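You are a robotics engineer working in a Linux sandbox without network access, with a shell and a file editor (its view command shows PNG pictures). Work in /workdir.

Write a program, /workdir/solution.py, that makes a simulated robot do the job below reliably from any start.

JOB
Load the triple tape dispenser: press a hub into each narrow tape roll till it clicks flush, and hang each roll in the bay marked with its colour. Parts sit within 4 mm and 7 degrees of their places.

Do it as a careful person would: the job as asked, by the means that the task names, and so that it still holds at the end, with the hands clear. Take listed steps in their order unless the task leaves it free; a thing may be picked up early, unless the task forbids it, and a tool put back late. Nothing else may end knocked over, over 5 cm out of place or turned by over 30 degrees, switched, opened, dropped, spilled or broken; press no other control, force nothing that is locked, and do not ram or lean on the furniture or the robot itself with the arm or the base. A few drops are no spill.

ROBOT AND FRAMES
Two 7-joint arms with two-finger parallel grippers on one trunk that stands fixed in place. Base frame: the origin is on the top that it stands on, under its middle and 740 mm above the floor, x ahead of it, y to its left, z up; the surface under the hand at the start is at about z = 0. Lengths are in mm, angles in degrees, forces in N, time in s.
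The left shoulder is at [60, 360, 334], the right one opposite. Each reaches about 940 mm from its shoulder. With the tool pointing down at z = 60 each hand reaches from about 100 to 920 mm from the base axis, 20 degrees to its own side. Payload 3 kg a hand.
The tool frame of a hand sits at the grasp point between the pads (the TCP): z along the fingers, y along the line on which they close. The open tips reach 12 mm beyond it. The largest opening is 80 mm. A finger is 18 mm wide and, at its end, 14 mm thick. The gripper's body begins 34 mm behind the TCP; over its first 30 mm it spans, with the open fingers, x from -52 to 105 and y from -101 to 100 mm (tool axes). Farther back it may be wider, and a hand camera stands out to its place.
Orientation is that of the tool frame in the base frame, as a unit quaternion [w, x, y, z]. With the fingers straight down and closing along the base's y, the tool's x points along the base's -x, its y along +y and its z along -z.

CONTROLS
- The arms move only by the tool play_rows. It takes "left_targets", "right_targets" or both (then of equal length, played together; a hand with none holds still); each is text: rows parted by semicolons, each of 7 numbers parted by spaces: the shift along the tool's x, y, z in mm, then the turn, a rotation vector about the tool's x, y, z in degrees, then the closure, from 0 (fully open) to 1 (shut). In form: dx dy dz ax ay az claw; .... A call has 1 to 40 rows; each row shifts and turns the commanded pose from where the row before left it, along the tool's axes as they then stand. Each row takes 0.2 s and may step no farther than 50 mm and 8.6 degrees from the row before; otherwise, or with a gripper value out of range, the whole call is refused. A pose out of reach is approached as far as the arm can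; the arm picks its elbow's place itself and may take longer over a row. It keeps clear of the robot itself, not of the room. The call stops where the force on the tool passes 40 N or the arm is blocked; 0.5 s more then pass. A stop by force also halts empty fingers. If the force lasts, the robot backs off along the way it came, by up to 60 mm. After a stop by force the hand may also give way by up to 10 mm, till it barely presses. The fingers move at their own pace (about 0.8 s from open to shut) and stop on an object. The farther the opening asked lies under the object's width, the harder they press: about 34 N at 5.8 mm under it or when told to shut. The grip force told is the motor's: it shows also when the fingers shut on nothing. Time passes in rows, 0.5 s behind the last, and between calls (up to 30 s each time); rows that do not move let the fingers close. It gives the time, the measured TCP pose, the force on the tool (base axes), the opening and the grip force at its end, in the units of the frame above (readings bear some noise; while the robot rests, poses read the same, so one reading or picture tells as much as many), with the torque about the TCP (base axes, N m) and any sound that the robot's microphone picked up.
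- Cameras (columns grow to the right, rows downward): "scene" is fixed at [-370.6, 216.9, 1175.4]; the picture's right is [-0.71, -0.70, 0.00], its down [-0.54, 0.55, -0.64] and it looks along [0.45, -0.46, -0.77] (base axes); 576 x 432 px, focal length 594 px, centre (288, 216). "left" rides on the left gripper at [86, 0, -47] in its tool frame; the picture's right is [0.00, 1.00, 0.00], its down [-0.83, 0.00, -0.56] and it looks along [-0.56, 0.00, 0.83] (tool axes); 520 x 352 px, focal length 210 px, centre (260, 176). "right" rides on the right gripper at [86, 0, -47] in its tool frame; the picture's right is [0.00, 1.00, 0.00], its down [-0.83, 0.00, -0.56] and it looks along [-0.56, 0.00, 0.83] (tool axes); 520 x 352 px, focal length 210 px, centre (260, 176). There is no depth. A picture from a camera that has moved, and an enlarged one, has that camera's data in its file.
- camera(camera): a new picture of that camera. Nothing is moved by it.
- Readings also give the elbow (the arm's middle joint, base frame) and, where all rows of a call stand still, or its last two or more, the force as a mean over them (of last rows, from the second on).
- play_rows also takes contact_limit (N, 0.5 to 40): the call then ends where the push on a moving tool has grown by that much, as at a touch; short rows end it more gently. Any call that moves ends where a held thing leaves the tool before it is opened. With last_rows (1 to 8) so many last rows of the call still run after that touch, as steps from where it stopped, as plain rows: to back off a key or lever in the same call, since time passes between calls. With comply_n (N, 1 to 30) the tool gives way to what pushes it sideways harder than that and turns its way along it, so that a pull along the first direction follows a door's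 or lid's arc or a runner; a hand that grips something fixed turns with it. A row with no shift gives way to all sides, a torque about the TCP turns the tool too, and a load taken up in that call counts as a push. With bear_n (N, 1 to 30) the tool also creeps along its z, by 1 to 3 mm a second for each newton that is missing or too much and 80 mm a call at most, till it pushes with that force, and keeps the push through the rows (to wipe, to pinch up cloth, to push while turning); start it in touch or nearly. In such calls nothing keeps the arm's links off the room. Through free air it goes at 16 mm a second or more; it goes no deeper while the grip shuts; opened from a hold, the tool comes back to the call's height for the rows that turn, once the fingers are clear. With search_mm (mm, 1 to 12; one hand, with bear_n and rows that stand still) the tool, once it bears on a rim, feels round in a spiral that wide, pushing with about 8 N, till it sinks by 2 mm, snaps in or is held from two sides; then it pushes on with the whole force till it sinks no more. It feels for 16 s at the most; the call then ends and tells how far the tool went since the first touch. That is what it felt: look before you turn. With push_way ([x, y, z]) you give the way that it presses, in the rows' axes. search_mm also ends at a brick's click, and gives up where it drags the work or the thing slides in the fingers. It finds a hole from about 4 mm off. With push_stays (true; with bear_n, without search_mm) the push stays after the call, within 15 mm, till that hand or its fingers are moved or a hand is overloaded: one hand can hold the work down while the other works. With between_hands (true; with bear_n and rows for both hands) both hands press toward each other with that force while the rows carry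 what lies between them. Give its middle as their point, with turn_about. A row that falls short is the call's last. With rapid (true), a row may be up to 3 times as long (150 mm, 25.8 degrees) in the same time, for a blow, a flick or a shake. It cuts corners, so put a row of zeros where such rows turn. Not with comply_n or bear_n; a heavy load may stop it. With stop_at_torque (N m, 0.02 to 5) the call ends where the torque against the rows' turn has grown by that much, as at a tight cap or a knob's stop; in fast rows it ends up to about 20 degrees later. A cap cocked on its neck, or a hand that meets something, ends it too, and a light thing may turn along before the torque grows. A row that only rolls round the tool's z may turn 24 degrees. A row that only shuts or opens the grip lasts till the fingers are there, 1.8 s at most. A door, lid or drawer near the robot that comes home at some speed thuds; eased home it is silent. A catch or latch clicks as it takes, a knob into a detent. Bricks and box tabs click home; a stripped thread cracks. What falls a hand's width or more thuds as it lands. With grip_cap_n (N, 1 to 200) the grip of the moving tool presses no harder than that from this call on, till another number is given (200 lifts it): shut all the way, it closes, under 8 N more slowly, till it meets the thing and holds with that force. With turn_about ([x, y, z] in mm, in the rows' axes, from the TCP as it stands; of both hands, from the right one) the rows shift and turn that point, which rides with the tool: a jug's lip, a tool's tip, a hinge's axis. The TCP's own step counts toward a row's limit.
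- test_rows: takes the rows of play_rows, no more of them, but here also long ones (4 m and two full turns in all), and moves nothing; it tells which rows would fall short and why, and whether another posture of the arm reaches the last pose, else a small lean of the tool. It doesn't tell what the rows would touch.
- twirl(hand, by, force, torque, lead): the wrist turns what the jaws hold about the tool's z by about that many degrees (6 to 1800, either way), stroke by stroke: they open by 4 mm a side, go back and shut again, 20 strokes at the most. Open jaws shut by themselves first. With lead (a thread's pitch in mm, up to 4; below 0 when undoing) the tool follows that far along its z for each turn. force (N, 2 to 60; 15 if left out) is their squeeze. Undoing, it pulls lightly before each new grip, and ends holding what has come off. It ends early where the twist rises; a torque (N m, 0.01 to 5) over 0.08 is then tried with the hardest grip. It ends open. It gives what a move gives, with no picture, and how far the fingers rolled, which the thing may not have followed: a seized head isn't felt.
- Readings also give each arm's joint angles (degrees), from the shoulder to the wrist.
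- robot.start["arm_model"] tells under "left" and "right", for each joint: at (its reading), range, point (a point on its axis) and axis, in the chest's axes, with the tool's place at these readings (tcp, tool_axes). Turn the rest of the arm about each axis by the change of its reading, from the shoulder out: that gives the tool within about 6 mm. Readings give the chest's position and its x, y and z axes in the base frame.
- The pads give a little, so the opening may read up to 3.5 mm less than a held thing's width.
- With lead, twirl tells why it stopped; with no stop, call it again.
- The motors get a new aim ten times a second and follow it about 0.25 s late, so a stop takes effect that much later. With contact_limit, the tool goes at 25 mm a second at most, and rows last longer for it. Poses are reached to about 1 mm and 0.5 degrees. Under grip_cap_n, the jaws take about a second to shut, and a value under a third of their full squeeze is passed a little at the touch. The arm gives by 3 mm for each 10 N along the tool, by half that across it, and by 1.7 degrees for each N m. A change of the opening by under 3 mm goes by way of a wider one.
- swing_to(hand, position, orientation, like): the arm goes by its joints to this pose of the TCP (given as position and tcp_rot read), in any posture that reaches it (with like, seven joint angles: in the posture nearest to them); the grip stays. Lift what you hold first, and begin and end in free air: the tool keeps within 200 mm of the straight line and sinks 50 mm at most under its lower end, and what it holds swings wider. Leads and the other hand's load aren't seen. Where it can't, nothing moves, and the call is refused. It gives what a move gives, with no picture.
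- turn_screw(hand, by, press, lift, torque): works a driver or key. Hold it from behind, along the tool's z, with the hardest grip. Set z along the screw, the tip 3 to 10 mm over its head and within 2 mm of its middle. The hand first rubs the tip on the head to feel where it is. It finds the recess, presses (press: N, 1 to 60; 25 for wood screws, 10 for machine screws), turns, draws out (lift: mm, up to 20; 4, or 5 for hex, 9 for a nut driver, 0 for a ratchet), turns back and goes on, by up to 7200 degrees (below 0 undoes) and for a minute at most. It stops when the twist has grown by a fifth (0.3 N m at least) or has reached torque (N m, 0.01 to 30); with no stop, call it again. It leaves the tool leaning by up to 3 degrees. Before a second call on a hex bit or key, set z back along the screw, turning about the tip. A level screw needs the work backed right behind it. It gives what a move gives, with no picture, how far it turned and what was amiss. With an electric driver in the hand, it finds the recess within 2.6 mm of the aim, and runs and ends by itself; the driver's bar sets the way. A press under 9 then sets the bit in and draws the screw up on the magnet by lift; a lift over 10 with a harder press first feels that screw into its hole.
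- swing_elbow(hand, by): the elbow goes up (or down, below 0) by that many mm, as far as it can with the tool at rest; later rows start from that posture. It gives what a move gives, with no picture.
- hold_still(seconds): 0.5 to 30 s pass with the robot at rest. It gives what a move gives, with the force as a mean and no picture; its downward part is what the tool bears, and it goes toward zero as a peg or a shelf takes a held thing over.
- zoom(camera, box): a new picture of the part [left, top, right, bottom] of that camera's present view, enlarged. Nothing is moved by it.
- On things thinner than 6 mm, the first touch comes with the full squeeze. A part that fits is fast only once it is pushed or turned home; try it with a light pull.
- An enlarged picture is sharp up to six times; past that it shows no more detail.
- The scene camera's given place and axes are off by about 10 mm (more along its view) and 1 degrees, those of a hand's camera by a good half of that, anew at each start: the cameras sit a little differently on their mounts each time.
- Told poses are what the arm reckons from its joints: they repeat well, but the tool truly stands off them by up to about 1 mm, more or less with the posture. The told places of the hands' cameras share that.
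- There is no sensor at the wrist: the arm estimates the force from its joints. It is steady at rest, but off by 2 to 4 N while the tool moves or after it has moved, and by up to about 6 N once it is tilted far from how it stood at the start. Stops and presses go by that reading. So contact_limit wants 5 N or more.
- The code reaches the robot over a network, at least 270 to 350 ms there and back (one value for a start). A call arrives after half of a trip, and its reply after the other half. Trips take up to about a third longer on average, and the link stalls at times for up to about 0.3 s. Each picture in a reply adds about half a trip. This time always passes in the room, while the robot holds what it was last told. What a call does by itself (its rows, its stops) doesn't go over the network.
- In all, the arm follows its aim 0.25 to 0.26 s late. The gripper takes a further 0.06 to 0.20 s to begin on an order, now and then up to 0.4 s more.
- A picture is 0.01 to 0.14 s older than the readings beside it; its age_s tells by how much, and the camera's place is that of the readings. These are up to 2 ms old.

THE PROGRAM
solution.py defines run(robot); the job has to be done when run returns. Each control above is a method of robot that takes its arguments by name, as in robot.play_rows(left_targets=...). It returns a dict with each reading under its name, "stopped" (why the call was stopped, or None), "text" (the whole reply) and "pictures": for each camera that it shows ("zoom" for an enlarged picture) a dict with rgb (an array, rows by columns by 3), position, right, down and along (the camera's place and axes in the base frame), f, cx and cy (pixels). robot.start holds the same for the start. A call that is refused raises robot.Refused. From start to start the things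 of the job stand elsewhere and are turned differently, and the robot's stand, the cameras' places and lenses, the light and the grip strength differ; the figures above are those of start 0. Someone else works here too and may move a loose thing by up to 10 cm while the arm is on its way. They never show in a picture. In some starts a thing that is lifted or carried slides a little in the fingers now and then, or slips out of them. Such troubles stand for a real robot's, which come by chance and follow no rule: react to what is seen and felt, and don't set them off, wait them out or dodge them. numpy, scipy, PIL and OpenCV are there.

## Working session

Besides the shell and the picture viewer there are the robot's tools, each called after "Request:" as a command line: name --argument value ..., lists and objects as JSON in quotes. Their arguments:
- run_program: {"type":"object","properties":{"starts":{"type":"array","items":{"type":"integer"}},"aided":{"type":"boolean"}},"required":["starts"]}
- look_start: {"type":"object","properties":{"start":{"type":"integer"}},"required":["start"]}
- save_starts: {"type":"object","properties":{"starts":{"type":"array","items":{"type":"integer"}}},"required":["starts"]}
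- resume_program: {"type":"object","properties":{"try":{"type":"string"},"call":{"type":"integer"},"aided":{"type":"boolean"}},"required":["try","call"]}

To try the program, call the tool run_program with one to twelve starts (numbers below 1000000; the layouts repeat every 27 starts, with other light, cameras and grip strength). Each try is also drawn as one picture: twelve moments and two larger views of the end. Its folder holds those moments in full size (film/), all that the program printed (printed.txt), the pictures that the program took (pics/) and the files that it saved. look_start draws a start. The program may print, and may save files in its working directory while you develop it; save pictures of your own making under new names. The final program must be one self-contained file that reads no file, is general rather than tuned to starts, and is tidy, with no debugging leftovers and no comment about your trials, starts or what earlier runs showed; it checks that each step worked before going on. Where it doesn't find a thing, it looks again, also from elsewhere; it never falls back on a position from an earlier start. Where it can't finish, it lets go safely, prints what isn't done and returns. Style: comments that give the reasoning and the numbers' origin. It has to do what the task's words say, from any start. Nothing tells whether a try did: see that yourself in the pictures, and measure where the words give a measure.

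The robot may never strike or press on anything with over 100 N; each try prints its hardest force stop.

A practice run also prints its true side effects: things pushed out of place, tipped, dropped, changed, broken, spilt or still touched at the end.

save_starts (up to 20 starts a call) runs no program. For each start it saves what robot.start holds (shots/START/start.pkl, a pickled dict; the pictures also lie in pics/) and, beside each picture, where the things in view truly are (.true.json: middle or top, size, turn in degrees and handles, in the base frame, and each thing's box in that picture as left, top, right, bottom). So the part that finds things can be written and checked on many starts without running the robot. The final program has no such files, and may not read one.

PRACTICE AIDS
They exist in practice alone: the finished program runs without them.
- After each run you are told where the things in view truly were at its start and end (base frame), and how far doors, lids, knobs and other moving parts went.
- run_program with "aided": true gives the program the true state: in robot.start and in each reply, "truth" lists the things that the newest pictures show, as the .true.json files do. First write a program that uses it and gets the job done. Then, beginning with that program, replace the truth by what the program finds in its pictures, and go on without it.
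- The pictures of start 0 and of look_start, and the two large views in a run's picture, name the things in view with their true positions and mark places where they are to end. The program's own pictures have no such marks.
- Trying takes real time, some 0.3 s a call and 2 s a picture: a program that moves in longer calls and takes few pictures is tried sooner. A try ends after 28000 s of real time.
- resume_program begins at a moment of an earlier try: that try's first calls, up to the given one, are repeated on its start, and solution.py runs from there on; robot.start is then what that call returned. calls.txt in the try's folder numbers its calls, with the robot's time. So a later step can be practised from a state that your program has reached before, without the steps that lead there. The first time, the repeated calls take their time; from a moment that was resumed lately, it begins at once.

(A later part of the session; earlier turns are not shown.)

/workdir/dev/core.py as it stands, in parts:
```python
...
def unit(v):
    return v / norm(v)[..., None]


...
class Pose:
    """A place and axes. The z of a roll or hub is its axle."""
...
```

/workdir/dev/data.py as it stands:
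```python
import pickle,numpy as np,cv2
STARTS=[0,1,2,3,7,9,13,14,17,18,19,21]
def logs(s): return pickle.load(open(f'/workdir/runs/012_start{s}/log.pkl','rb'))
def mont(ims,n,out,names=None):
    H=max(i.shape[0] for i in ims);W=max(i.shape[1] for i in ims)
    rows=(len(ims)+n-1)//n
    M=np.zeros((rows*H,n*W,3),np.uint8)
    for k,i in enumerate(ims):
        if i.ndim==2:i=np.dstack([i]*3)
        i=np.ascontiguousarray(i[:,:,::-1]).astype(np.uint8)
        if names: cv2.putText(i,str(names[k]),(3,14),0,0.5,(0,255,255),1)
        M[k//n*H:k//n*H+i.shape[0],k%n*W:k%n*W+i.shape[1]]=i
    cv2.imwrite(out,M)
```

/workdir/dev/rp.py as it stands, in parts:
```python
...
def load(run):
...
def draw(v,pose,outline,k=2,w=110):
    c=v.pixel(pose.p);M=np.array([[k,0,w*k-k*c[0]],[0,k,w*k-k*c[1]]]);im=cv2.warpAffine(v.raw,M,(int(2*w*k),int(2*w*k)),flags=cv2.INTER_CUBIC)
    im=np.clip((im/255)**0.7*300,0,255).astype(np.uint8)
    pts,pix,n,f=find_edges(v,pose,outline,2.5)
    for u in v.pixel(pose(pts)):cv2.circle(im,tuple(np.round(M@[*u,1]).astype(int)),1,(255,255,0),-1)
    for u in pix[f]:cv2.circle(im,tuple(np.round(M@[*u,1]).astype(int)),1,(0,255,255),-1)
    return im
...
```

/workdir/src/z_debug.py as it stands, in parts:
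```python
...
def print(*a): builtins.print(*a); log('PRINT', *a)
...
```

View /tmp/a.png

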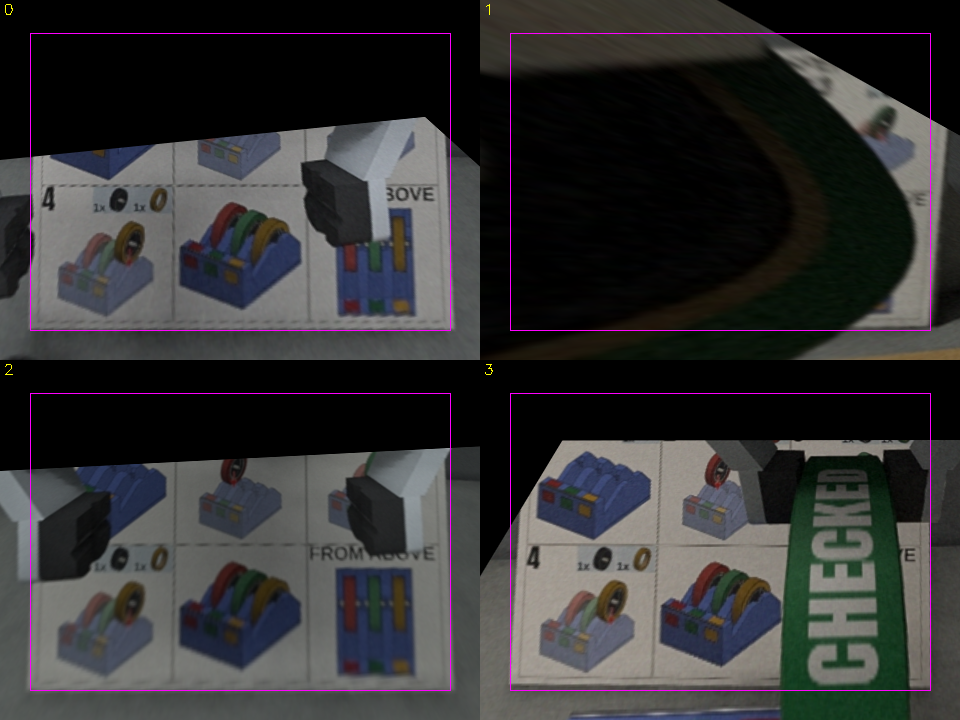

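```bash
cd /workdir; sh() { awk -v a="$2" -v b="$3" '/^   [0-9]+ /{c=$1} c>=a&&c<=b' runs/028_start$1/log.txt | sed 's/  */ /g' | cut -c1-${4:-200}; }; sh 81 124 218 130 | grep "TRUE tape hub\|PRINT\|grasp\|> press\|left the\|< search a hub\|^ 12[6-8] \|^ 14[7-9] \|fit find" | head -60
```

```text
 fit grasp 2 hub_outline [P[ 252.9 -213.8 25.5]t0.7,0.99]
 fit grasp 2 hub_outline [P[ 253. -213.7 24. ]t0.0,0.94]
 fit grasp 1 hub_outline [P[ 253.1 -213.7 24.3]t0.4,1.00]
 126 feel play r t278.7 cpu0.2 [252.4, -213.2, 43.9] F [0, -1, 2] op 28.3 q [32, 8, 8, 163, -18, 38, -3] 
 127 jaws play r t280.1 cpu0.0 [252.3, -213.2, 44.0] F [0, 0, 2] op 9.2 q [32, 8, 8, 163, -18, 38, -3] 
< grasp hub[ 253. -213.7 24. ]t0.0 = None grip P[-9.8 -0.7 17.4]t29.7
 128 go play r t282.2 cpu0.0 [256.4, -206.2, 92.0] F [1, 0, 0] op 0.0 q [32, -2, 10, 164, -11, 48, -8] ['stopped in row 5 (right h
PRINT Setback: the right hand did not get there (stopped in row 5 (right hand): the held thing left the tool; the commanded pose i
 TRUE tape hub [251.0, -216.0, 24.0] 95.0 0
> press hub[ 250.9 -215.5 24. ]t0.0 green[ 187.1 -698. 24. ]t0.0 P[-9.7 0. 16.9]t30.0
> grasp hub[ 250.9 -215.5 24. ]t0.0 P[-9.7 0. 16.9]t30.0
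 fit find 1 hub_outline [P[ 251.3 -215.6 26.9]t0.6,1.00]
 fit find 1 hub_outline [P[ 251.4 -215.4 24. ]t0.0,0.99]
 fit grasp 2 hub_outline [P[ 251.2 -215.6 25.7]t0.7,0.99]
 fit grasp 2 hub_outline [P[ 251.3 -215.4 24. ]t0.0,0.92]
 fit grasp 1 hub_outline [P[ 251.3 -215.5 24.3]t0.3,0.95]
 147 jaws play r t322.2 cpu0.0 [251.0, -215.4, 44.0] F [0, 2, 1] op 9.2 q [29, 8, 11, 164, -19, 38, -2] 
< grasp hub[ 251.3 -215.4 24. ]t0.0 = None grip P[-10.1 -0.2 17.2]t30.1
 148 go play r t324.1 cpu0.0 [255.0, -208.9, 92.9] F [0, 0, -1] op 8.7 q [30, -3, 13, 164, -11, 48, -8] 
 149 go play r t327.1 cpu0.3 [349.4, -360.0, 167.1] F [1, 1, 0] op 0.0 q [9, -10, -5, 155, -8, 64, -8] ['stopped in row 10 (right 
PRINT Setback: the right hand did not get there (stopped in row 10 (right hand): the held thing left the tool; the commanded pose 
 TRUE tape hub [340.0, -350.0, 106.0] 43.0 42
< search a hub = P[ 128.5 -136.8 21. ]t0.0 grip None
< search a hub = P[ 128.5 -136.8 21. ]t0.0 grip None
< search a hub = P[ 128.6 -136.8 21. ]t0.0 grip None
< search a hub = P[ 128.6 -136.8 21. ]t0.0 grip None
< search a hub = P[ 128.6 -136.8 21. ]t0.0 grip None
PRINT Setback: not found: a hub
< search a hub = P[ 340.5 -347.8 96.7]t14.1 grip None
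> press hub[ 129.6 -138.2 24. ]t0.0 green[ 187.3 -698.2 24. ]t0.0 P[-9.7 0. 16.9]t30.0
> grasp hub[ 129.6 -138.2 24. ]t0.0 P[-9.7 0. 16.9]t30.0
 fit find 1 hub_outline [P[ 128.8 -136.9 24.1]t0.7,1.00]
 fit find 1 hub_outline [P[ 128.7 -136.8 24. ]t0.0,1.00]
 fit grasp 2 hub_outline [P[ 128.8 -137. 22.5]t0.9,0.99]
 fit grasp 2 hub_outline [P[ 128.9 -136.9 21. ]t0.0,0.96]
 fit grasp 1 hub_outline [P[ 129. -137. 21.3]t0.5,0.99]
< grasp hub[ 128.9 -136.9 21. ]t0.0 = None grip P[-9.4 -0.1 17.3]t29.5
 TRUE tape hub [171.0, -786.0, 164.0] -14.0 19
 TRUE tape hub [284.0, -401.0, 92.0] -100.0 134
 fit find 1 outline [P[ 188.3 -697.6 25.1]t1.5,1.00]
 fit find 1 outline [P[ 188.5 -697.3 24. ]t0.0,1.00]
 TRUE tape hub [191.0, -701.0, 73.0] -15.0 2
> grasp hub[ 340.5 -347.8 96.7]t14.1 P[-6.4 0. 17.7]t20.0
 TRUE tape hub [188.0, -699.0, 24.0] -15.0 0
 fit find 1 hub_outline [P[ 333.1 -349. 118.6]t35.3,0.43]
PRINT Setback: a hub is no longer where it was
```

```bash
cd /workdir; sh() { awk -v a="$2" -v b="$3" '/^   [0-9]+ /{c=$1} c>=a&&c<=b' runs/028_start$1/log.txt | sed 's/  */ /g' | cut -c1-${4:-200}; }; sh 81 186 204 130 | grep -v "fit grasp\|fit find" | tail -32; cat > /tmp/t.py <<'E'
import sys,glob,json;sys.path.insert(0,'/workdir/dev')
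from rp import *
R,view=load('028_start81');ims=[]
for i in range(150,196):
    if R[i][0]=='camera':
        v=view(i);t=[(t['centre'],t['tilt']) for t in v.truth if t['name']=='tape hub' and t['centre'][2]>60];print(i,t)
        if t and unit(v.eye.p-t[0][0])[2]>.7:ims.append(draw(v,Pose(t[0][0]),lambda e:[],3,50))
mont(ims[:5],5,'/tmp/a.png',range(5))
E
python /tmp/t.py
```

```text
 186 go play r t415.5 cpu2.1 [323.9, -168.2, 320.7] F [0, 0, 0] op 79.2 q [6, -21, 28, 138, 6, 91, -8] 
 187 travel swin r t417.5 cpu0.0 [323.7, -168.7, 320.7] F [1, 2, 0] op 79.2 q [35, -18, 1, 138, 0, 91, 0] 
 188 go play r t418.9 cpu0.0 [300.0, -109.1, 319.9] F [1, 0, 1] op 79.2 q [40, -15, 6, 134, 1, 90, -1] 
 189 camera
> gather {}
> search a hub [V,V,V,V]
 fit search 3 hub_outline [P[ 340.5 -347.8 96.7]t14.1,0.51]
 fit search 1 hub_outline [P[286.2 23.6 113.6]t43.9,0.55]
 fit search 2 hub_outline [P[ 40.7 -28.3 70.1]t74.5,0.37]
< search a hub = P[ 340.5 -347.8 96.7]t14.1 grip None
< gather = [] grip None
< survey = None grip None
 BENCH [red[ 322.5 -659.1 24. ]t0.0,green[ 187.3 -698.2 24. ]t0.0,yellow[ 51.1 -537.2 12. ]t0.0,hub[ 129.6 -138.2 24. ]t0.0,hub[ 3
> press hub[ 129.6 -138.2 24. ]t0.0 green[ 187.3 -698.2 24. ]t0.0 P[-9.7 0. 16.9]t30.0
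> grasp hub[ 129.6 -138.2 24. ]t0.0 P[-9.7 0. 16.9]t30.0
 190 jaws play r t425.5 cpu4.4 [300.1, -109.2, 319.8] F [1, 0, 0] op 28.0 q [40, -15, 6, 134, 1, 90, -1] 
 191 go play r t427.8 cpu0.2 [155.1, -94.8, 165.0] F [1, 1, 0] op 28.0 q [50, -11, 19, 156, 8, 64, 2] 
 192 camera
 193 go play r t429.9 cpu0.2 [133.5, -131.1, 91.4] F [-1, 1, 1] op 28.0 q [49, -3, 19, 165, 14, 48, 6] 
 194 camera
 195 feel play r t433.9 cpu0.2 [129.0, -136.7, 40.6] F [0, 0, 0] op 28.0 q [49, 9, 18, 165, 10, 36, 8] 
 196 jaws play r t435.3 cpu0.0 [129.0, -136.6, 40.7] F [1, 1, -1] op 9.0 q [49, 9, 18, 165, 10, 36, 8] 
< grasp hub[ 128.9 -136.9 21. ]t0.0 = None grip P[-9.4 -0.1 17.3]t29.5
 197 go play r t437.1 cpu0.0 [133.8, -130.6, 88.6] F [1, 1, 1] op 9.0 q [49, -3, 19, 165, 13, 47, 6] 
 198 go play r t443.0 cpu0.3 [359.3, -556.8, 176.6] F [0, 0, 0] op 9.2 q [-6, 0, -28, 142, 1, 68, 2] 
 199 travel swin r t444.9 cpu0.0 [359.9, -557.0, 176.5] F [0, 0, -1] op 9.2 q [-6, 0, -28, 142, 1, 68, 1] 
 200 go play r t445.9 cpu0.0 [350.5, -577.7, 177.7] F [2, 1, -2] op 9.2 q [-8, 0, -30, 141, 1, 68, 1] 
 201 travel swin r t447.7 cpu0.0 [350.7, -577.7, 178.2] F [1, 2, -2] op 9.2 q [-8, 0, -30, 141, 1, 68, 1] 
 202 go play r t448.7 cpu0.0 [341.6, -599.2, 176.8] F [0, -1, -1] op 9.2 q [-9, 2, -31, 140, 1, 68, 0] 
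 203 travel swin r t450.6 cpu0.0 [341.8, -599.2, 177.0] F [1, 0, 2] op 9.2 q [-34, 1, -7, 140, 1, 68, 0] 
 204 go play r t453.4 cpu0.0 [171.7, -789.7, 182.9] F [2, -1, 0] op 9.2 q [-57, 12, -18, 125, 1, 73, -6] 
154 [([340.0, -350.0, 106.0], 42)]
158 [([340.0, -350.0, 106.0], 42)]
160 [([340.0, -350.0, 106.0], 42)]
164 [([340.0, -350.0, 106.0], 42)]
168 [([340.0, -350.0, 106.0], 42)]
172 [([340.0, -350.0, 106.0], 42)]
176 [([340.0, -350.0, 106.0], 42)]
178 [([340.0, -350.0, 106.0], 42)]
181 [([340.0, -350.0, 106.0], 42)]
183 [([340.0, -350.0, 106.0], 42)]
185 [([340.0, -350.0, 106.0], 42)]
189 [([340.0, -350.0, 106.0], 42)]
192 [([340.0, -350.0, 106.0], 42)]
194 [([340.0, -350.0, 106.0], 42)]
```

View /tmp/a.png

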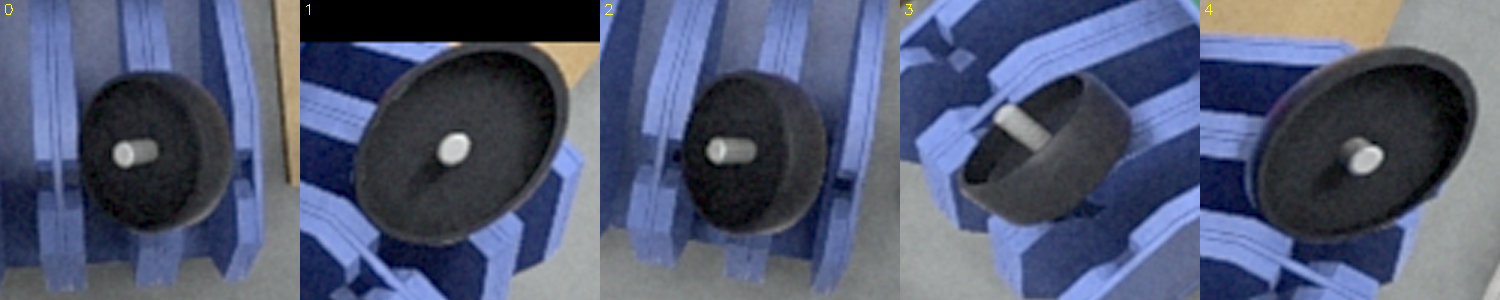

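```bash
cd /workdir && ls && wc -l src/*.py && cat build.sh && cat src/a_base.py
```

```text
build.sh
dev
pics
runs
shots
solution.py
src
src_v1
src_v2
src_v3
src_v4
start0
  147 src/a_base.py
  442 src/b_vision.py
  223 src/c_motion.py
  334 src/d_bench.py
  530 src/e_job.py
   70 src/z_debug.py
 1746 total
#!/bin/bash
cd /workdir
cat src/a_base.py src/b_vision.py src/c_motion.py src/d_bench.py src/e_job.py > dev/core.py
if [ "$1" = final ]; then cp dev/core.py solution.py; else cat dev/core.py src/z_debug.py $1 > solution.py; fi
python -c "import solution" && wc -l solution.py
"""Loads the triple tape dispenser.

The right hand and its camera do the work:
1. look over the bench and calibrate the camera's mount on what it sees;
2. lay each roll over a hole of the roll board, as the hub's pin stands out of the roll;
3. take a hub by its pin and press it in till it snaps;
4. stand the roll on its edge, take it anew by its faces, and lower it into its bay.
Every step begins with a close look and ends with a check. The next step is always chosen from
what was seen last, so a thing that was moved or slipped is found again and dealt with anew.

Lengths are in mm, angles in degrees, forces in N.
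"""
import collections
import contextlib
import copy
import itertools
import re

import cv2
import numpy as np
from scipy.ndimage import uniform_filter
from scipy.optimize import least_squares
from scipy.spatial.transform import Rotation

X, Y, Z = np.eye(3)

# Sizes of the parts, as measured in calibrated pictures.
ROLL_R, TAPE_R, BORE_R = 54.0, 41.5, 38.0  # outside, border of tape and cardboard core, bore
WALL_R = (ROLL_R + BORE_R) / 2
HALF = 12.0                                # half the width of a roll and of a hub's drum
HUB_R = 37.5
# Where the corners of the chamfers at their rims appear, as radius and height.
ROLL_RIM, HUB_RIM = [(53.2, 11.7), (53.8, 11.1)], [(35.8, HALF), (HUB_R, 8.0)]
PIN_R, PIN_HALF = 5.0, 21.0
PIN_TOP = 43.5                             # between 42 on the bench and 45 in a board's hole
BOARD_HALF, BOARD_Z, HOLE_R = np.array([130.0, 122.0]), 12.0, 15.0
HOLES = np.array([[-70.0, -60.6, BOARD_Z], [70.0, -60.6, BOARD_Z], [0.0, 60.6, BOARD_Z]])
# The dispenser, in its own frame: x across the bays, y from the cutter to the back, z up.
BAY_X = {"red": -50.0, "green": 0.0, "yellow": 50.0}
DISPENSER_HALF = np.array([78.0, 105.0])
MARK_Y, MARK_Z, MARK_HALF = -86.0, 93.0, np.array([15.6, 10.7])
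WALL_Z, SLOT_Y, AXLE_Z = 90.0, 35.0, 70.0


class Setback(Exception):
    """A step did not work; the bench has to be looked at again."""


class Moved(Setback):
    """A part was found again at another place, so the step has to be planned anew."""


# ---------------------------------------------------------------------------------- geometry

def norm(v):
    return np.linalg.norm(v, axis=-1)


def unit(v):
    return v / norm(v)[..., None]


def rot(v):
    return Rotation.from_rotvec(v, degrees=True).as_matrix()


def rotvec(R):
    return Rotation.from_matrix(R).as_rotvec(degrees=True)


def bearing(v):
    return np.degrees(np.arctan2(v[1], v[0]))


def apart(a, b):
    """The distance of two points as seen from above."""
    return norm((a - b)[..., :2])


def frame(z, x):
    """Axes with this z, and with x as near to the given one as can be."""
    z = unit(z)
    x = unit(x - z * (x @ z))
    return np.c_[x, np.cross(z, x), z]


def spokes(n):
    angle = np.linspace(0, 2 * np.pi, n, endpoint=False)
    return np.c_[np.cos(angle), np.sin(angle), np.zeros(n)]


def grid(xs, ys, zs):
    return np.array(list(itertools.product(xs, ys, zs)), float)


def outside(excess):
    """The distance to a box from how far a point lies beyond its faces; below 0 inside."""
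    return norm(np.maximum(excess, 0)) + np.minimum(excess.max(-1), 0)


def to_cylinder(points, radius, half):
    return outside(np.c_[norm(points[:, :2]) - radius, abs(points[:, 2]) - half])


def to_dispenser(points):
    """The distance to its hull: the cutter's block, and walls that slope to 50 at both ends."""
    top = np.interp(points[..., 1], [-70, 0, 70, 105], [52, WALL_Z, WALL_Z, 52])
    walls = abs(points) - [*DISPENSER_HALF, 0]
    walls[..., 2] = 0.8 * (points[..., 2] - top)
    block = abs(points - MARK_Y * Y) - [DISPENSER_HALF[0], 19, MARK_Z + 2]
    return np.minimum(outside(walls), outside(block))


class Pose:
    """A place and axes. The z of a roll or hub is its axle."""

    def __init__(self, p=(0, 0, 0), R=np.eye(3)):
        self.p, self.R = np.array(p, float), np.array(R, float)

    def __matmul__(self, other):
        return Pose(self.p + self.R @ other.p, self.R @ other.R)

    def __add__(self, shift):
        return Pose(self.p + shift, self.R)

    def __call__(self, points):
        return np.asarray(points) @ self.R.T + self.p

    def local(self, points):
        return (points - self.p) @ self.R

    def inverse(self):
        return Pose(-self.p @ self.R, self.R.T)

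    @property
    def axis(self):
        return self.R[:, 2]

    @property
    def tilt(self):
        return np.degrees(np.arccos(min(1.0, abs(self.R[2, 2]))))


def turned_like(pose, like):
    """The same place of a round part, with axes as near to those of another pose as can be."""
    return Pose(pose.p, frame(pose.axis * np.copysign(1, pose.axis @ like.axis), like.R[:, 0]))
```

```bash
cd /workdir && cat src/b_vision.py
```

```text
# ------------------------------------------------------------------------------------ vision

# Hue range and least saturation after white balance. Wood lies at a hue of 29 to 36.
HUES = {"red": (-15, 14, 0.25), "green": (115, 160, 0.2), "yellow": (35.5, 52, 0.35),
        "blue": (215, 245, 0.3), "wood": (22, 40, 0.15)}


class View:
    """A picture of the right hand's camera, with its geometry and its colour contrasts."""

    def __init__(self, picture, tcp, opening):
        self.told = Pose(picture["position"],
                         np.c_[picture["right"], picture["down"], picture["along"]])
        self.eye, self.tool = self.told, tcp
        self.f = picture["f"]
        self.centre = np.array([picture["cx"], picture["cy"]]) - 0.5
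        self.opening = opening
        # What hides the things behind it: rolls and hubs as (pose, radius), and the dispenser.
        self.blockers, self.dispenser = [], None

        # Bench, walls and robot are grey, which gives the white balance.
        rgb = cv2.GaussianBlur(picture["rgb"].astype(np.float32), (0, 0), 0.7)
        grey = rgb[(np.ptp(rgb, axis=2) < 0.22 * rgb.max(2)) & (rgb.max(2) > 35)]
        if len(grey) > 500:
            rgb /= np.median(grey / grey.mean(1, keepdims=True), axis=0)
        hue, saturation, value = cv2.split(cv2.cvtColor(rgb, cv2.COLOR_RGB2HSV))
        hue = (hue + 60) % 360 - 60
        self.mask = {name: np.float32((hue > low) & (hue < high) & (saturation > least))
                     for name, (low, high, least) in HUES.items()}
        self.mask["grey"] = np.float32(saturation < 0.12)
        self.mask["dark"] = np.float32(value < 0.55 * np.median(value)) * (1 - self.mask["blue"])
        self.value = value / 120

        # Each contrast is high on its part and lower on what borders it. They are scaled so
        # that a clear edge steps by 0.1 or more. Glare makes the yellow tape as pale as the
        # wood, so its contrast is a plain difference, which added white leaves as it is.
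        # It also greys a hub's rim; squaring keeps the rim's outer edge the stronger one.
        r, g, b = cv2.split(rgb)

        def excess(one, other):  # a pure ratio would let the colour bleed into deep shade
            return 1.6 * (one - other) / (one + other + 150)

        self.contrast = {"red": excess(r, g).clip(0), "green": excess(g, np.maximum(r, b)),
                         "yellow": (np.minimum(r, g) - 0.3 * r - 0.7 * b) / 80,
                         "dark": -self.value ** 2 / np.median(self.value),
                         "light": rgb.min(2) / 120, "warm": (np.maximum(r, g) - b) / 120,
                         "cold": (b - r) / 120}
        for images, colour in itertools.product((self.mask, self.contrast), BAY_X):
            # Closing wipes out the print on the tape, whose edges would mislead the fits.
            images[colour] = cv2.morphologyEx(images[colour], cv2.MORPH_CLOSE, annulus(0, 4.3, 1))

    def correct(self, mount, offset, to_tool):
        """Puts the camera and the tool where the calibration says they are."""
        self.eye = (self.told + -offset) @ Pose(mount[:3], rot(mount[3:]))
        self.tool = (self.told + -offset) @ to_tool

    def pixel(self, points):
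        d = self.eye.local(points)
        return self.centre + self.f * d[..., :2] / np.maximum(d[..., 2:], 1)

    def ground(self, pixels, z):
        """The points at height z that these pixels show."""
        d = (np.asarray(pixels) - self.centre) / self.f @ self.eye.R[:, :2].T + self.eye.axis
        return self.eye.p + d * (z - self.eye.p[2]) / np.minimum(d[..., 2:], -1e-3)

    def shows(self, points):
        """Which points lie in the picture, and not behind the hand or a blocker."""
        seen = (abs(self.pixel(points) - self.centre) < self.centre - 3).all(-1)
        seen &= ~behind_hand(self.tool.local(self.eye.p), self.tool.local(points), self.opening)
        for pose, radius in self.blockers:
            seen &= ~behind_drum(pose.local(self.eye.p), pose.local(points), radius + 2)
        if self.dispenser:
            for ahead in (2, 20, 40, 70):
                sight = points + ahead * unit(self.eye.p - points)
                seen &= to_dispenser(self.dispenser.local(sight)) > 2
        return seen

    def past(self, blockers, dispenser=None):
        """The same view, less what these things hide."""
        view = copy.copy(self)
        view.blockers, view.dispenser = blockers, dispenser
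        return view

    def moved(self, tool, opening):
        """The view's geometry as it would be with the tool at another pose."""
        view = copy.copy(self)
        view.tool, view.eye = tool, tool @ self.tool.inverse() @ self.eye
        view.opening = opening
        return view

    def plan(self, image, z, step):
        """The image as seen from straight above: points at height z, values, visibility."""
        # Beyond 55 degrees from the vertical, parts are too foreshortened to be known.
        reach = 1.45 * (self.eye.p[2] - z)
        x, y = np.mgrid[-reach:reach:step, -reach:reach:step]
        points = np.dstack([x + self.eye.p[0], y + self.eye.p[1], np.full_like(x, z)])
        return points, sample(image, self.pixel(points)), np.float32(self.shows(points))


def behind_hand(eye, points, opening):
    """Which points (tool frame) the fingers or the gripper's body hide from the eye."""
    hidden = np.zeros(points.shape[:-1], bool)
    ray = points - eye
    for side in (10.0, -10.0):  # the lines of sight are cut with both sides of the fingers
        share = (side - eye[0]) / np.minimum(ray[..., 0], -1e-6)
        y, z = abs(eye[1] + share * ray[..., 1]) - opening / 2, eye[2] + share * ray[..., 2]
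        finger = (z < 14) & (y > -1) & (y < 17 + np.clip(3 - z, 0, 25))
        hidden |= (share < 1) & (finger | (z < -28))
    return hidden


def behind_drum(eye, points, radius):
    """Which points a roll or hub hides from the eye, all in its own frame."""
    ray = points - eye + 1e-6
    cuts = (np.array([-HALF - 1, HALF + 1]) - eye[2]) / ray[..., 2:]
    first, last = np.maximum(cuts.min(-1), 0), np.minimum(cuts.max(-1), 1)
    nearest = np.clip(-(ray[..., :2] @ eye[:2]) / norm(ray[..., :2]) ** 2, first, last)
    return (first < last) & (norm(eye[:2] + nearest[..., None] * ray[..., :2]) < radius)


def sample(image, pixels):
    pixels = np.float32(np.clip(pixels, -9, 9999))
    rows = pixels if pixels.ndim == 3 else pixels[None]
    values = cv2.remap(image, rows[..., 0], rows[..., 1], cv2.INTER_CUBIC,
                       borderMode=cv2.BORDER_REPLICATE)
    return values.reshape(pixels.shape[:-1])


def annulus(inner, outer, step):
    n = int(outer / step)
    radius = step * np.hypot(*np.mgrid[-n:n + 1, -n:n + 1])
    return np.uint8((radius >= inner) & (radius <= outer))


def mean_in(values, kernel):
    return cv2.filter2D(values, -1, np.float32(kernel) / kernel.sum())


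def peaks(points, score, least, spacing, most):
    found = []
    while len(found) < most and score.max() > least:
        found.append(points[np.unravel_index(score.argmax(), score.shape)])
        score = np.where(apart(points, found[-1]) < spacing, least, score)
    return found


# An outline is a list of edges in a part's own frame, as seen from an eye in that frame. An
# edge is (contrast, points, directions along it, directions in which the contrast falls).

def circle(contrast, radius, z, falls=1, n=48):
    out = spokes(n)
    return contrast, out * radius + z * Z, np.cross(Z, out), out * falls


def silhouette(contrast, eye, rim):
    """The outline of a chamfered drum: the rims between a visible and a hidden surface."""
    radius, side = rim[1]
    upper = np.array([(0, rim[0][1]), *rim])
    profile = np.r_[upper, upper[::-1] * [1, -1]]
    out = spokes(64)
    normals = [dr * Z - dz * out for dr, dz in unit(np.diff(profile, axis=0))]
    edges = []
    for (r, z), above, below in zip(profile[1:], normals, normals[1:]):
        points = out * r + z * Z
        keep = (above * (eye - points)).sum(1) * (below * (eye - points)).sum(1) < 0
        edges.append((contrast, points[keep], np.cross(Z, out[keep]), (above + below)[keep]))
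    if norm(eye[:2]) > max(1.2 * radius, 0.6 * abs(eye[2])):  # the side's two limbs show
        for turn in np.degrees(np.arccos(radius / norm(eye[:2]))) * np.array([1, -1]):
            limb = rot((bearing(eye) + turn) * Z)[:, 0]
            for z in (side - 1.5, 1.5 - side):  # beside the tape's print
                edges.append(line(contrast, radius * limb + z * Z, 0.8 * Z, limb, 4))
    return edges


def roll_outline(colour):
    def outline(eye):
        edges = silhouette(colour, eye, ROLL_RIM)
        if abs(eye[2]) - HALF > 0.3 * norm(eye):  # the face is seen well enough
            edges.append(circle(colour, TAPE_R, np.sign(eye[2]) * HALF, falls=-1, n=64))
        return edges
    return outline


def pin_outline(eye):
    return [circle("light", PIN_R, np.sign(eye[2]) * PIN_HALF, n=20)]


def hub_outline(eye):
    return silhouette("dark", eye, HUB_RIM) + pin_outline(eye)


def hole_outline(eye):
    return [circle("cold", HOLE_R, 0.0, n=32)]


def board_outline(eye):
    contrast, points, along, falls = hole_outline(eye)[0]
    edges = [(contrast, points + hole, along, falls) for hole in HOLES]
    across, lengthwise = BOARD_HALF[0] * X, BOARD_HALF[1] * Y
    for side in (1, -1):
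        edges.append(line("cold", BOARD_Z * Z + side * across, 0.9 * lengthwise, -side * X, 24))
        edges.append(line("cold", BOARD_Z * Z + side * lengthwise, 0.9 * across, -side * Y, 24))
    return edges


def line(contrast, middle, half, falls, n=8):
    points = middle + np.linspace(-1, 1, n)[:, None] * half
    return contrast, points, np.tile(unit(half), (n, 1)), np.tile(falls, (n, 1))


def marks_outline(eye):
    edges = []
    for x, side in itertools.product(BAY_X.values(), (1, -1)):
        middle = np.array([x, MARK_Y, MARK_Z])
        across, along = MARK_HALF[0] * X, MARK_HALF[1] * Y
        edges.append(line("warm", middle + side * across, 0.7 * along, side * X))
        edges.append(line("warm", middle + side * along, 0.7 * across, side * Y))
    return edges


def find_edges(view, pose, outline, reach):
    """Seeks the steepest fall of contrast within reach (pixels) across each outline point.

    Gives the visible points, their edges' pixels, the normals there and which were found.
    """
    steps = np.arange(-reach - 1, reach + 1.01, 0.5)
    parts = [(np.zeros((0, 3)), np.zeros((0, 2)), np.zeros((0, 2)), np.zeros(0, bool))]
    for contrast, points, along, falls in outline(pose.local(view.eye.p)):
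        seen = view.shows(pose(points))
        if not seen.any():
            continue
        points, along, falls = points[seen], along[seen], falls[seen]
        pixels = view.pixel(pose(points))
        normal = unit(view.pixel(pose(points + 0.1 * along)) - pixels)[:, ::-1] * [-1, 1]
        outward = view.pixel(pose(points + 0.1 * falls)) - pixels
        normal *= np.sign((outward * normal).sum(1))[:, None]
        profile = sample(view.contrast[contrast],
                         pixels[:, None] + normal[:, None] * steps[:, None])
        fall = profile[:, :-2] - profile[:, 2:]
        k = fall[:, 1:-1].argmax(1) + 1
        before, peak, after = (fall[np.arange(len(k)), k + i] for i in (-1, 0, 1))
        found = (peak > 0.015) & (peak >= before) & (peak >= after)
        vertex = 0.25 * (before - after) / np.minimum(before - 2 * peak + after, -1e-6)
        parts.append((points, pixels + normal * (steps[k + 1] + vertex)[:, None], normal, found))
    return [np.concatenate(column) for column in zip(*parts)]


# How far a fit may move a part from its first guess: shifts along and turns about its axes.
FLAT = np.array([50, 50, 0, 0, 0, 0])
FLAT_TURN = np.array([50, 50, 0, 0, 0, 20])
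ON_EDGE = np.array([0, 50, 50, 20, 0, 0])
FREE = np.array([50, 50, 5, 10, 10, 0])


def fit(views, guess, outline, freedom, reaches=(6, 4, 2.5, 1.5)):
    """Lays a part's outline onto the edges in the views.

    Gives its pose, and the share of its visible outline within a pixel or 0.7 mm of an edge.
    """
    def moved(x):
        return guess @ Pose((x * freedom)[:3], rot((x * freedom)[3:]))

    def misses(x):
        pose = moved(x)
        return np.concatenate([((view.pixel(pose(points)) - pixels) * normal).sum(1)[found]
                               for view, (points, pixels, normal, found) in zip(views, edges)])

    def tamed(x):  # Cauchy's loss for the edges, so that false ones count for little
        miss = misses(x) / (reach / 4)
        return np.r_[np.sign(miss) * np.sqrt(np.log1p(miss ** 2)) * reach / 4, 0.3 * x]

    x, visible = np.zeros(6), 0
    for reach in reaches:
        edges = [find_edges(view, moved(x), outline, reach) for view in views]
        if sum(edge[3].sum() for edge in edges) < 15:
            return guess, 0.0
        # An outline that slides into hiding must not gain by it.
        visible = max(0.9 * visible, sum(len(edge[3]) for edge in edges))
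        x = least_squares(tamed, x, max_nfev=15).x
    pixel = min(norm(view.eye.p - guess.p) / view.f for view in views)
    return moved(x), (abs(misses(x)) < max(1, 0.7 / pixel)).sum() / visible


def share_of(view, colour, points):
    """The share of the visible points that have this colour."""
    points = points[view.shows(points)]
    return sample(view.mask[colour], view.pixel(points)).mean() if len(points) else 0.0


def lying_roll(view, colour):
    """The pose of this roll if it lies on a face in the view: a coloured ring of its size."""
    step = 3.0
    points, values, seen = view.plan(view.contrast[colour], BOARD_Z + 2 * HALF, step)
    values = np.maximum(values, 0) * seen

    def level(inner, outer):
        kernel = annulus(inner, outer, step)
        return mean_in(values, kernel) / np.maximum(mean_in(seen, kernel), 0.6)

    # The ring has to stand out from the bore inside it and from the bench around it.
    score = level(TAPE_R + 2, ROLL_R - 2) - np.maximum(level(24, 36), level(64, 72))
    for top in peaks(points, score, 0.03, 40, 3):
        pose, support = fit([view], Pose(top - HALF * Z), roll_outline(colour), FREE)
        face = pose(spokes(36) * (TAPE_R + ROLL_R) / 2 + HALF * Z)
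        if support > 0.65 and view.shows(face).mean() > 0.6 and share_of(view, colour, face) > 0.5:
            return pose
    return None


def standing_hubs(view):
    """The hubs that show their pin's end: a light dot of 10 mm amid a black disc."""
    step = 1.5
    points, light, seen = view.plan(view.contrast["light"], PIN_TOP, step)
    value = sample(view.value, view.pixel(points))
    dot = mean_in(light, annulus(0, 3.5, step))
    around = cv2.dilate(cv2.blur(value, (3, 3)), annulus(12, 17, step))
    hubs = []
    for top in peaks(points, seen * dot / (around + 0.08), 1.15, 30, 8):
        pose, support = fit([view], Pose(top - PIN_HALF * Z), hub_outline, FREE, (5, 3, 2, 1.5))
        if support > 0.65 and view.shows(pose(spokes(24) * HUB_R)).mean() > 0.6:
            hubs.append(pose)
    return hubs


def surface(colour):
    """Points on what a roll or hub has of its colour, and their normals times their area."""
    radius, rings = (HUB_R, [(15, 16), (30, 14)]) if colour == "dark" else (ROLL_R, [(48, 12)])
    out = spokes(24)
    patches = [(radius * out + z * Z, 8 * radius * out) for z in (-9, 0, 9)]
    patches += [(r * out + side * HALF * Z, 0 * out + side * width * r * Z)
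                for r, width in rings for side in (1, -1)]
    return [np.concatenate(column) for column in zip(*patches)]


def any_pose(views, colour, middle):
    """The pose near middle in which a part covers the most of its colour and the least else.

    This finds parts that stand on edge or lean on something. It draws random poses, and then
    ever closer ones round the best.
    """
    points, normals = surface(colour)
    # Blue counts for little, as the dispenser may be in front.
    masks = [2 * view.mask[colour] - 1 + 0.6 * view.mask["blue"] for view in views]
    random = np.random.default_rng(0)
    places, axles = middle[None], np.zeros((1, 3))
    for spread in (25, 12, 8, 5, 3, 2):
        parents = random.integers(len(places), size=900 if spread > 10 else 300)
        places = places[parents] + random.normal(0, spread, (len(parents), 3))
        axles = unit(axles[parents] + random.normal(0, spread / 50, places.shape))
        across = unit(np.cross(axles, Z))
        axes = np.stack([across, np.cross(axles, across), axles], axis=1)
        spots, areas = points @ axes + places[:, None], normals @ axes
        score = 0
        for view, mask in zip(views, masks):
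            sight = (view.eye.p - spots) / norm(view.eye.p - middle)
            size = (areas * sight).sum(-1).clip(0) / norm(sight) ** 3
            score += (size * sample(mask, view.pixel(spots)) * view.past([]).shows(spots)).sum(1)
        best = np.argsort(-score * (spots[..., 2].min(1) > -8))[:25]
        places, axles = places[best], axles[best]
    return Pose(places[0], frame(axles[0] * np.sign(axles[0, 2]), X + Y / 3))


def colour_clouds(views, colour, vacant):
    """The middles of the places where all views that show them see this colour."""
    points = np.moveaxis(np.mgrid[-80:740:9, -1060:560:9, 10:140:14], 0, -1).astype(float)
    flat = points.reshape(len(points), -1, 3)
    seen = np.array([view.past([]).shows(flat) & (unit(view.eye.p - flat)[..., 2] > 0.6)
                     for view in views])
    hits = (seen * [sample(view.mask[colour], view.pixel(flat)) > 0.5 for view in views]).sum(0)
    cloud = (hits >= min(2, len(views))) & (hits > 0.7 * seen.sum(0))
    cloud[cloud] = vacant(flat[cloud])
    return peaks(points, uniform_filter(np.float32(cloud).reshape(points.shape[:3]), (9, 9, 5)),
                 0.02, 70, 3)


def roll_board(views):
    """The roll board's pose: where its shape covers the most wood and the least bench."""
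    step = 5.0
    x, y = np.mgrid[-100:700:step, -1000:500:step]
    points = np.dstack([x, y, np.full_like(x, BOARD_Z)])
    votes, weights = np.zeros_like(x), np.zeros_like(x)
    for view in views:
        pixels = view.pixel(points)
        weight = view.shows(points) * (unit(view.eye.p - points)[..., 2] > 0.55)
        votes += weight * (sample(view.mask["wood"], pixels) - sample(view.mask["grey"], pixels))
        weights += weight
    votes = np.float32(votes / np.maximum(weights, 1))
    u, v = step * np.mgrid[-37:38, -37:38]
    best = (0.0, None)
    for yaw in range(0, 360, 3):
        local = np.dstack([u, v, 0 * u]) @ rot(yaw * Z)
        shape = np.float32((abs(local[..., :2]) < BOARD_HALF).all(-1))
        # The holes count fourfold, as they alone tell the board from its half turn.
        shape[apart(local[:, :, None], HOLES).min(-1) < HOLE_R] = -4
        score = cv2.filter2D(votes, -1, shape / (shape > 0).sum(), borderType=cv2.BORDER_CONSTANT)
        if score.max() > best[0]:
            middle = points[np.unravel_index(score.argmax(), score.shape)]
            best = (score.max(), Pose(middle - BOARD_Z * Z, rot(yaw * Z)))
    if best[0] < 0.3:
        return None
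    pose, support = fit(views, best[1], board_outline, FLAT_TURN)
    return pose if support > 0.5 else None


def colour_marks(view, colour):
    """The middles of patches of a mark's size that are framed in blue."""
    count, labels, stats, _ = cv2.connectedComponentsWithStats(np.uint8(view.mask[colour]))
    for label in range(1, count):
        if 25 < stats[label, cv2.CC_STAT_AREA] < 9000:
            patch = np.uint8(labels == label)
            border = cv2.dilate(patch, np.ones((11, 11))) > cv2.dilate(patch, np.ones((5, 5)))
            points = view.ground(np.argwhere(patch)[:, ::-1], MARK_Z)
            middle, size, _ = cv2.minAreaRect(np.float32(points[:, :2]))
            fits = 22 < max(size) < 38 and 13 < min(size) < 29  # a mark is 31 by 21
            if fits and view.mask["blue"][border].mean() > 0.3:
                yield np.array([*middle, 0.0])


def dispenser_in(view):
    """The dispenser's pose, from two or three of its marks. The leaflet's are half the size."""
    marks = [(x, mark) for colour, x in BAY_X.items() for mark in colour_marks(view, colour)]
    for (x, one), (next_x, other) in itertools.combinations(marks, 2):
        if next_x > x and abs(norm(other - one) / (next_x - x) - 1) < 0.12:
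            guess = Pose(one, frame(Z, other - one)) @ Pose([-x, -MARK_Y, 0])
            # The height is left free at first, as the camera may not be calibrated yet.
            pose, support = fit([view], guess, marks_outline, FLAT_TURN + [0, 0, 20, 0, 0, 0])
            if support > 0.8 and abs(pose.p[2]) < 25:
                return pose
    return None


def dispenser_has_moved(view, pose):
    """Whether the view shows bare bench where the dispenser was, or its blue beside that place."""
    inside = pose(grid([-60, 0, 60], [-88, -45, 0, 45, 88], [25]))
    bare = sample(view.mask["grey"] * (1 - view.mask["dark"]), view.pixel(inside)) > 0.5
    blue = cv2.erode(view.mask["blue"] * (view.contrast["cold"] > 0.12), np.ones((5, 5)))
    lines = view.ground(np.argwhere(blue[::6, ::6])[:, None, ::-1] * 6,
                        np.arange(0.0, 100, 10)[:, None])
    gap = to_dispenser(pose.local(lines)).min(-1)
    stray = (gap > 15) & (gap < 110) & (lines[:, 0, 0] < 440)  # farther back is the leaflet's blue
    return stray.sum() > 12 or (bare & view.shows(inside)).sum() > 3
```

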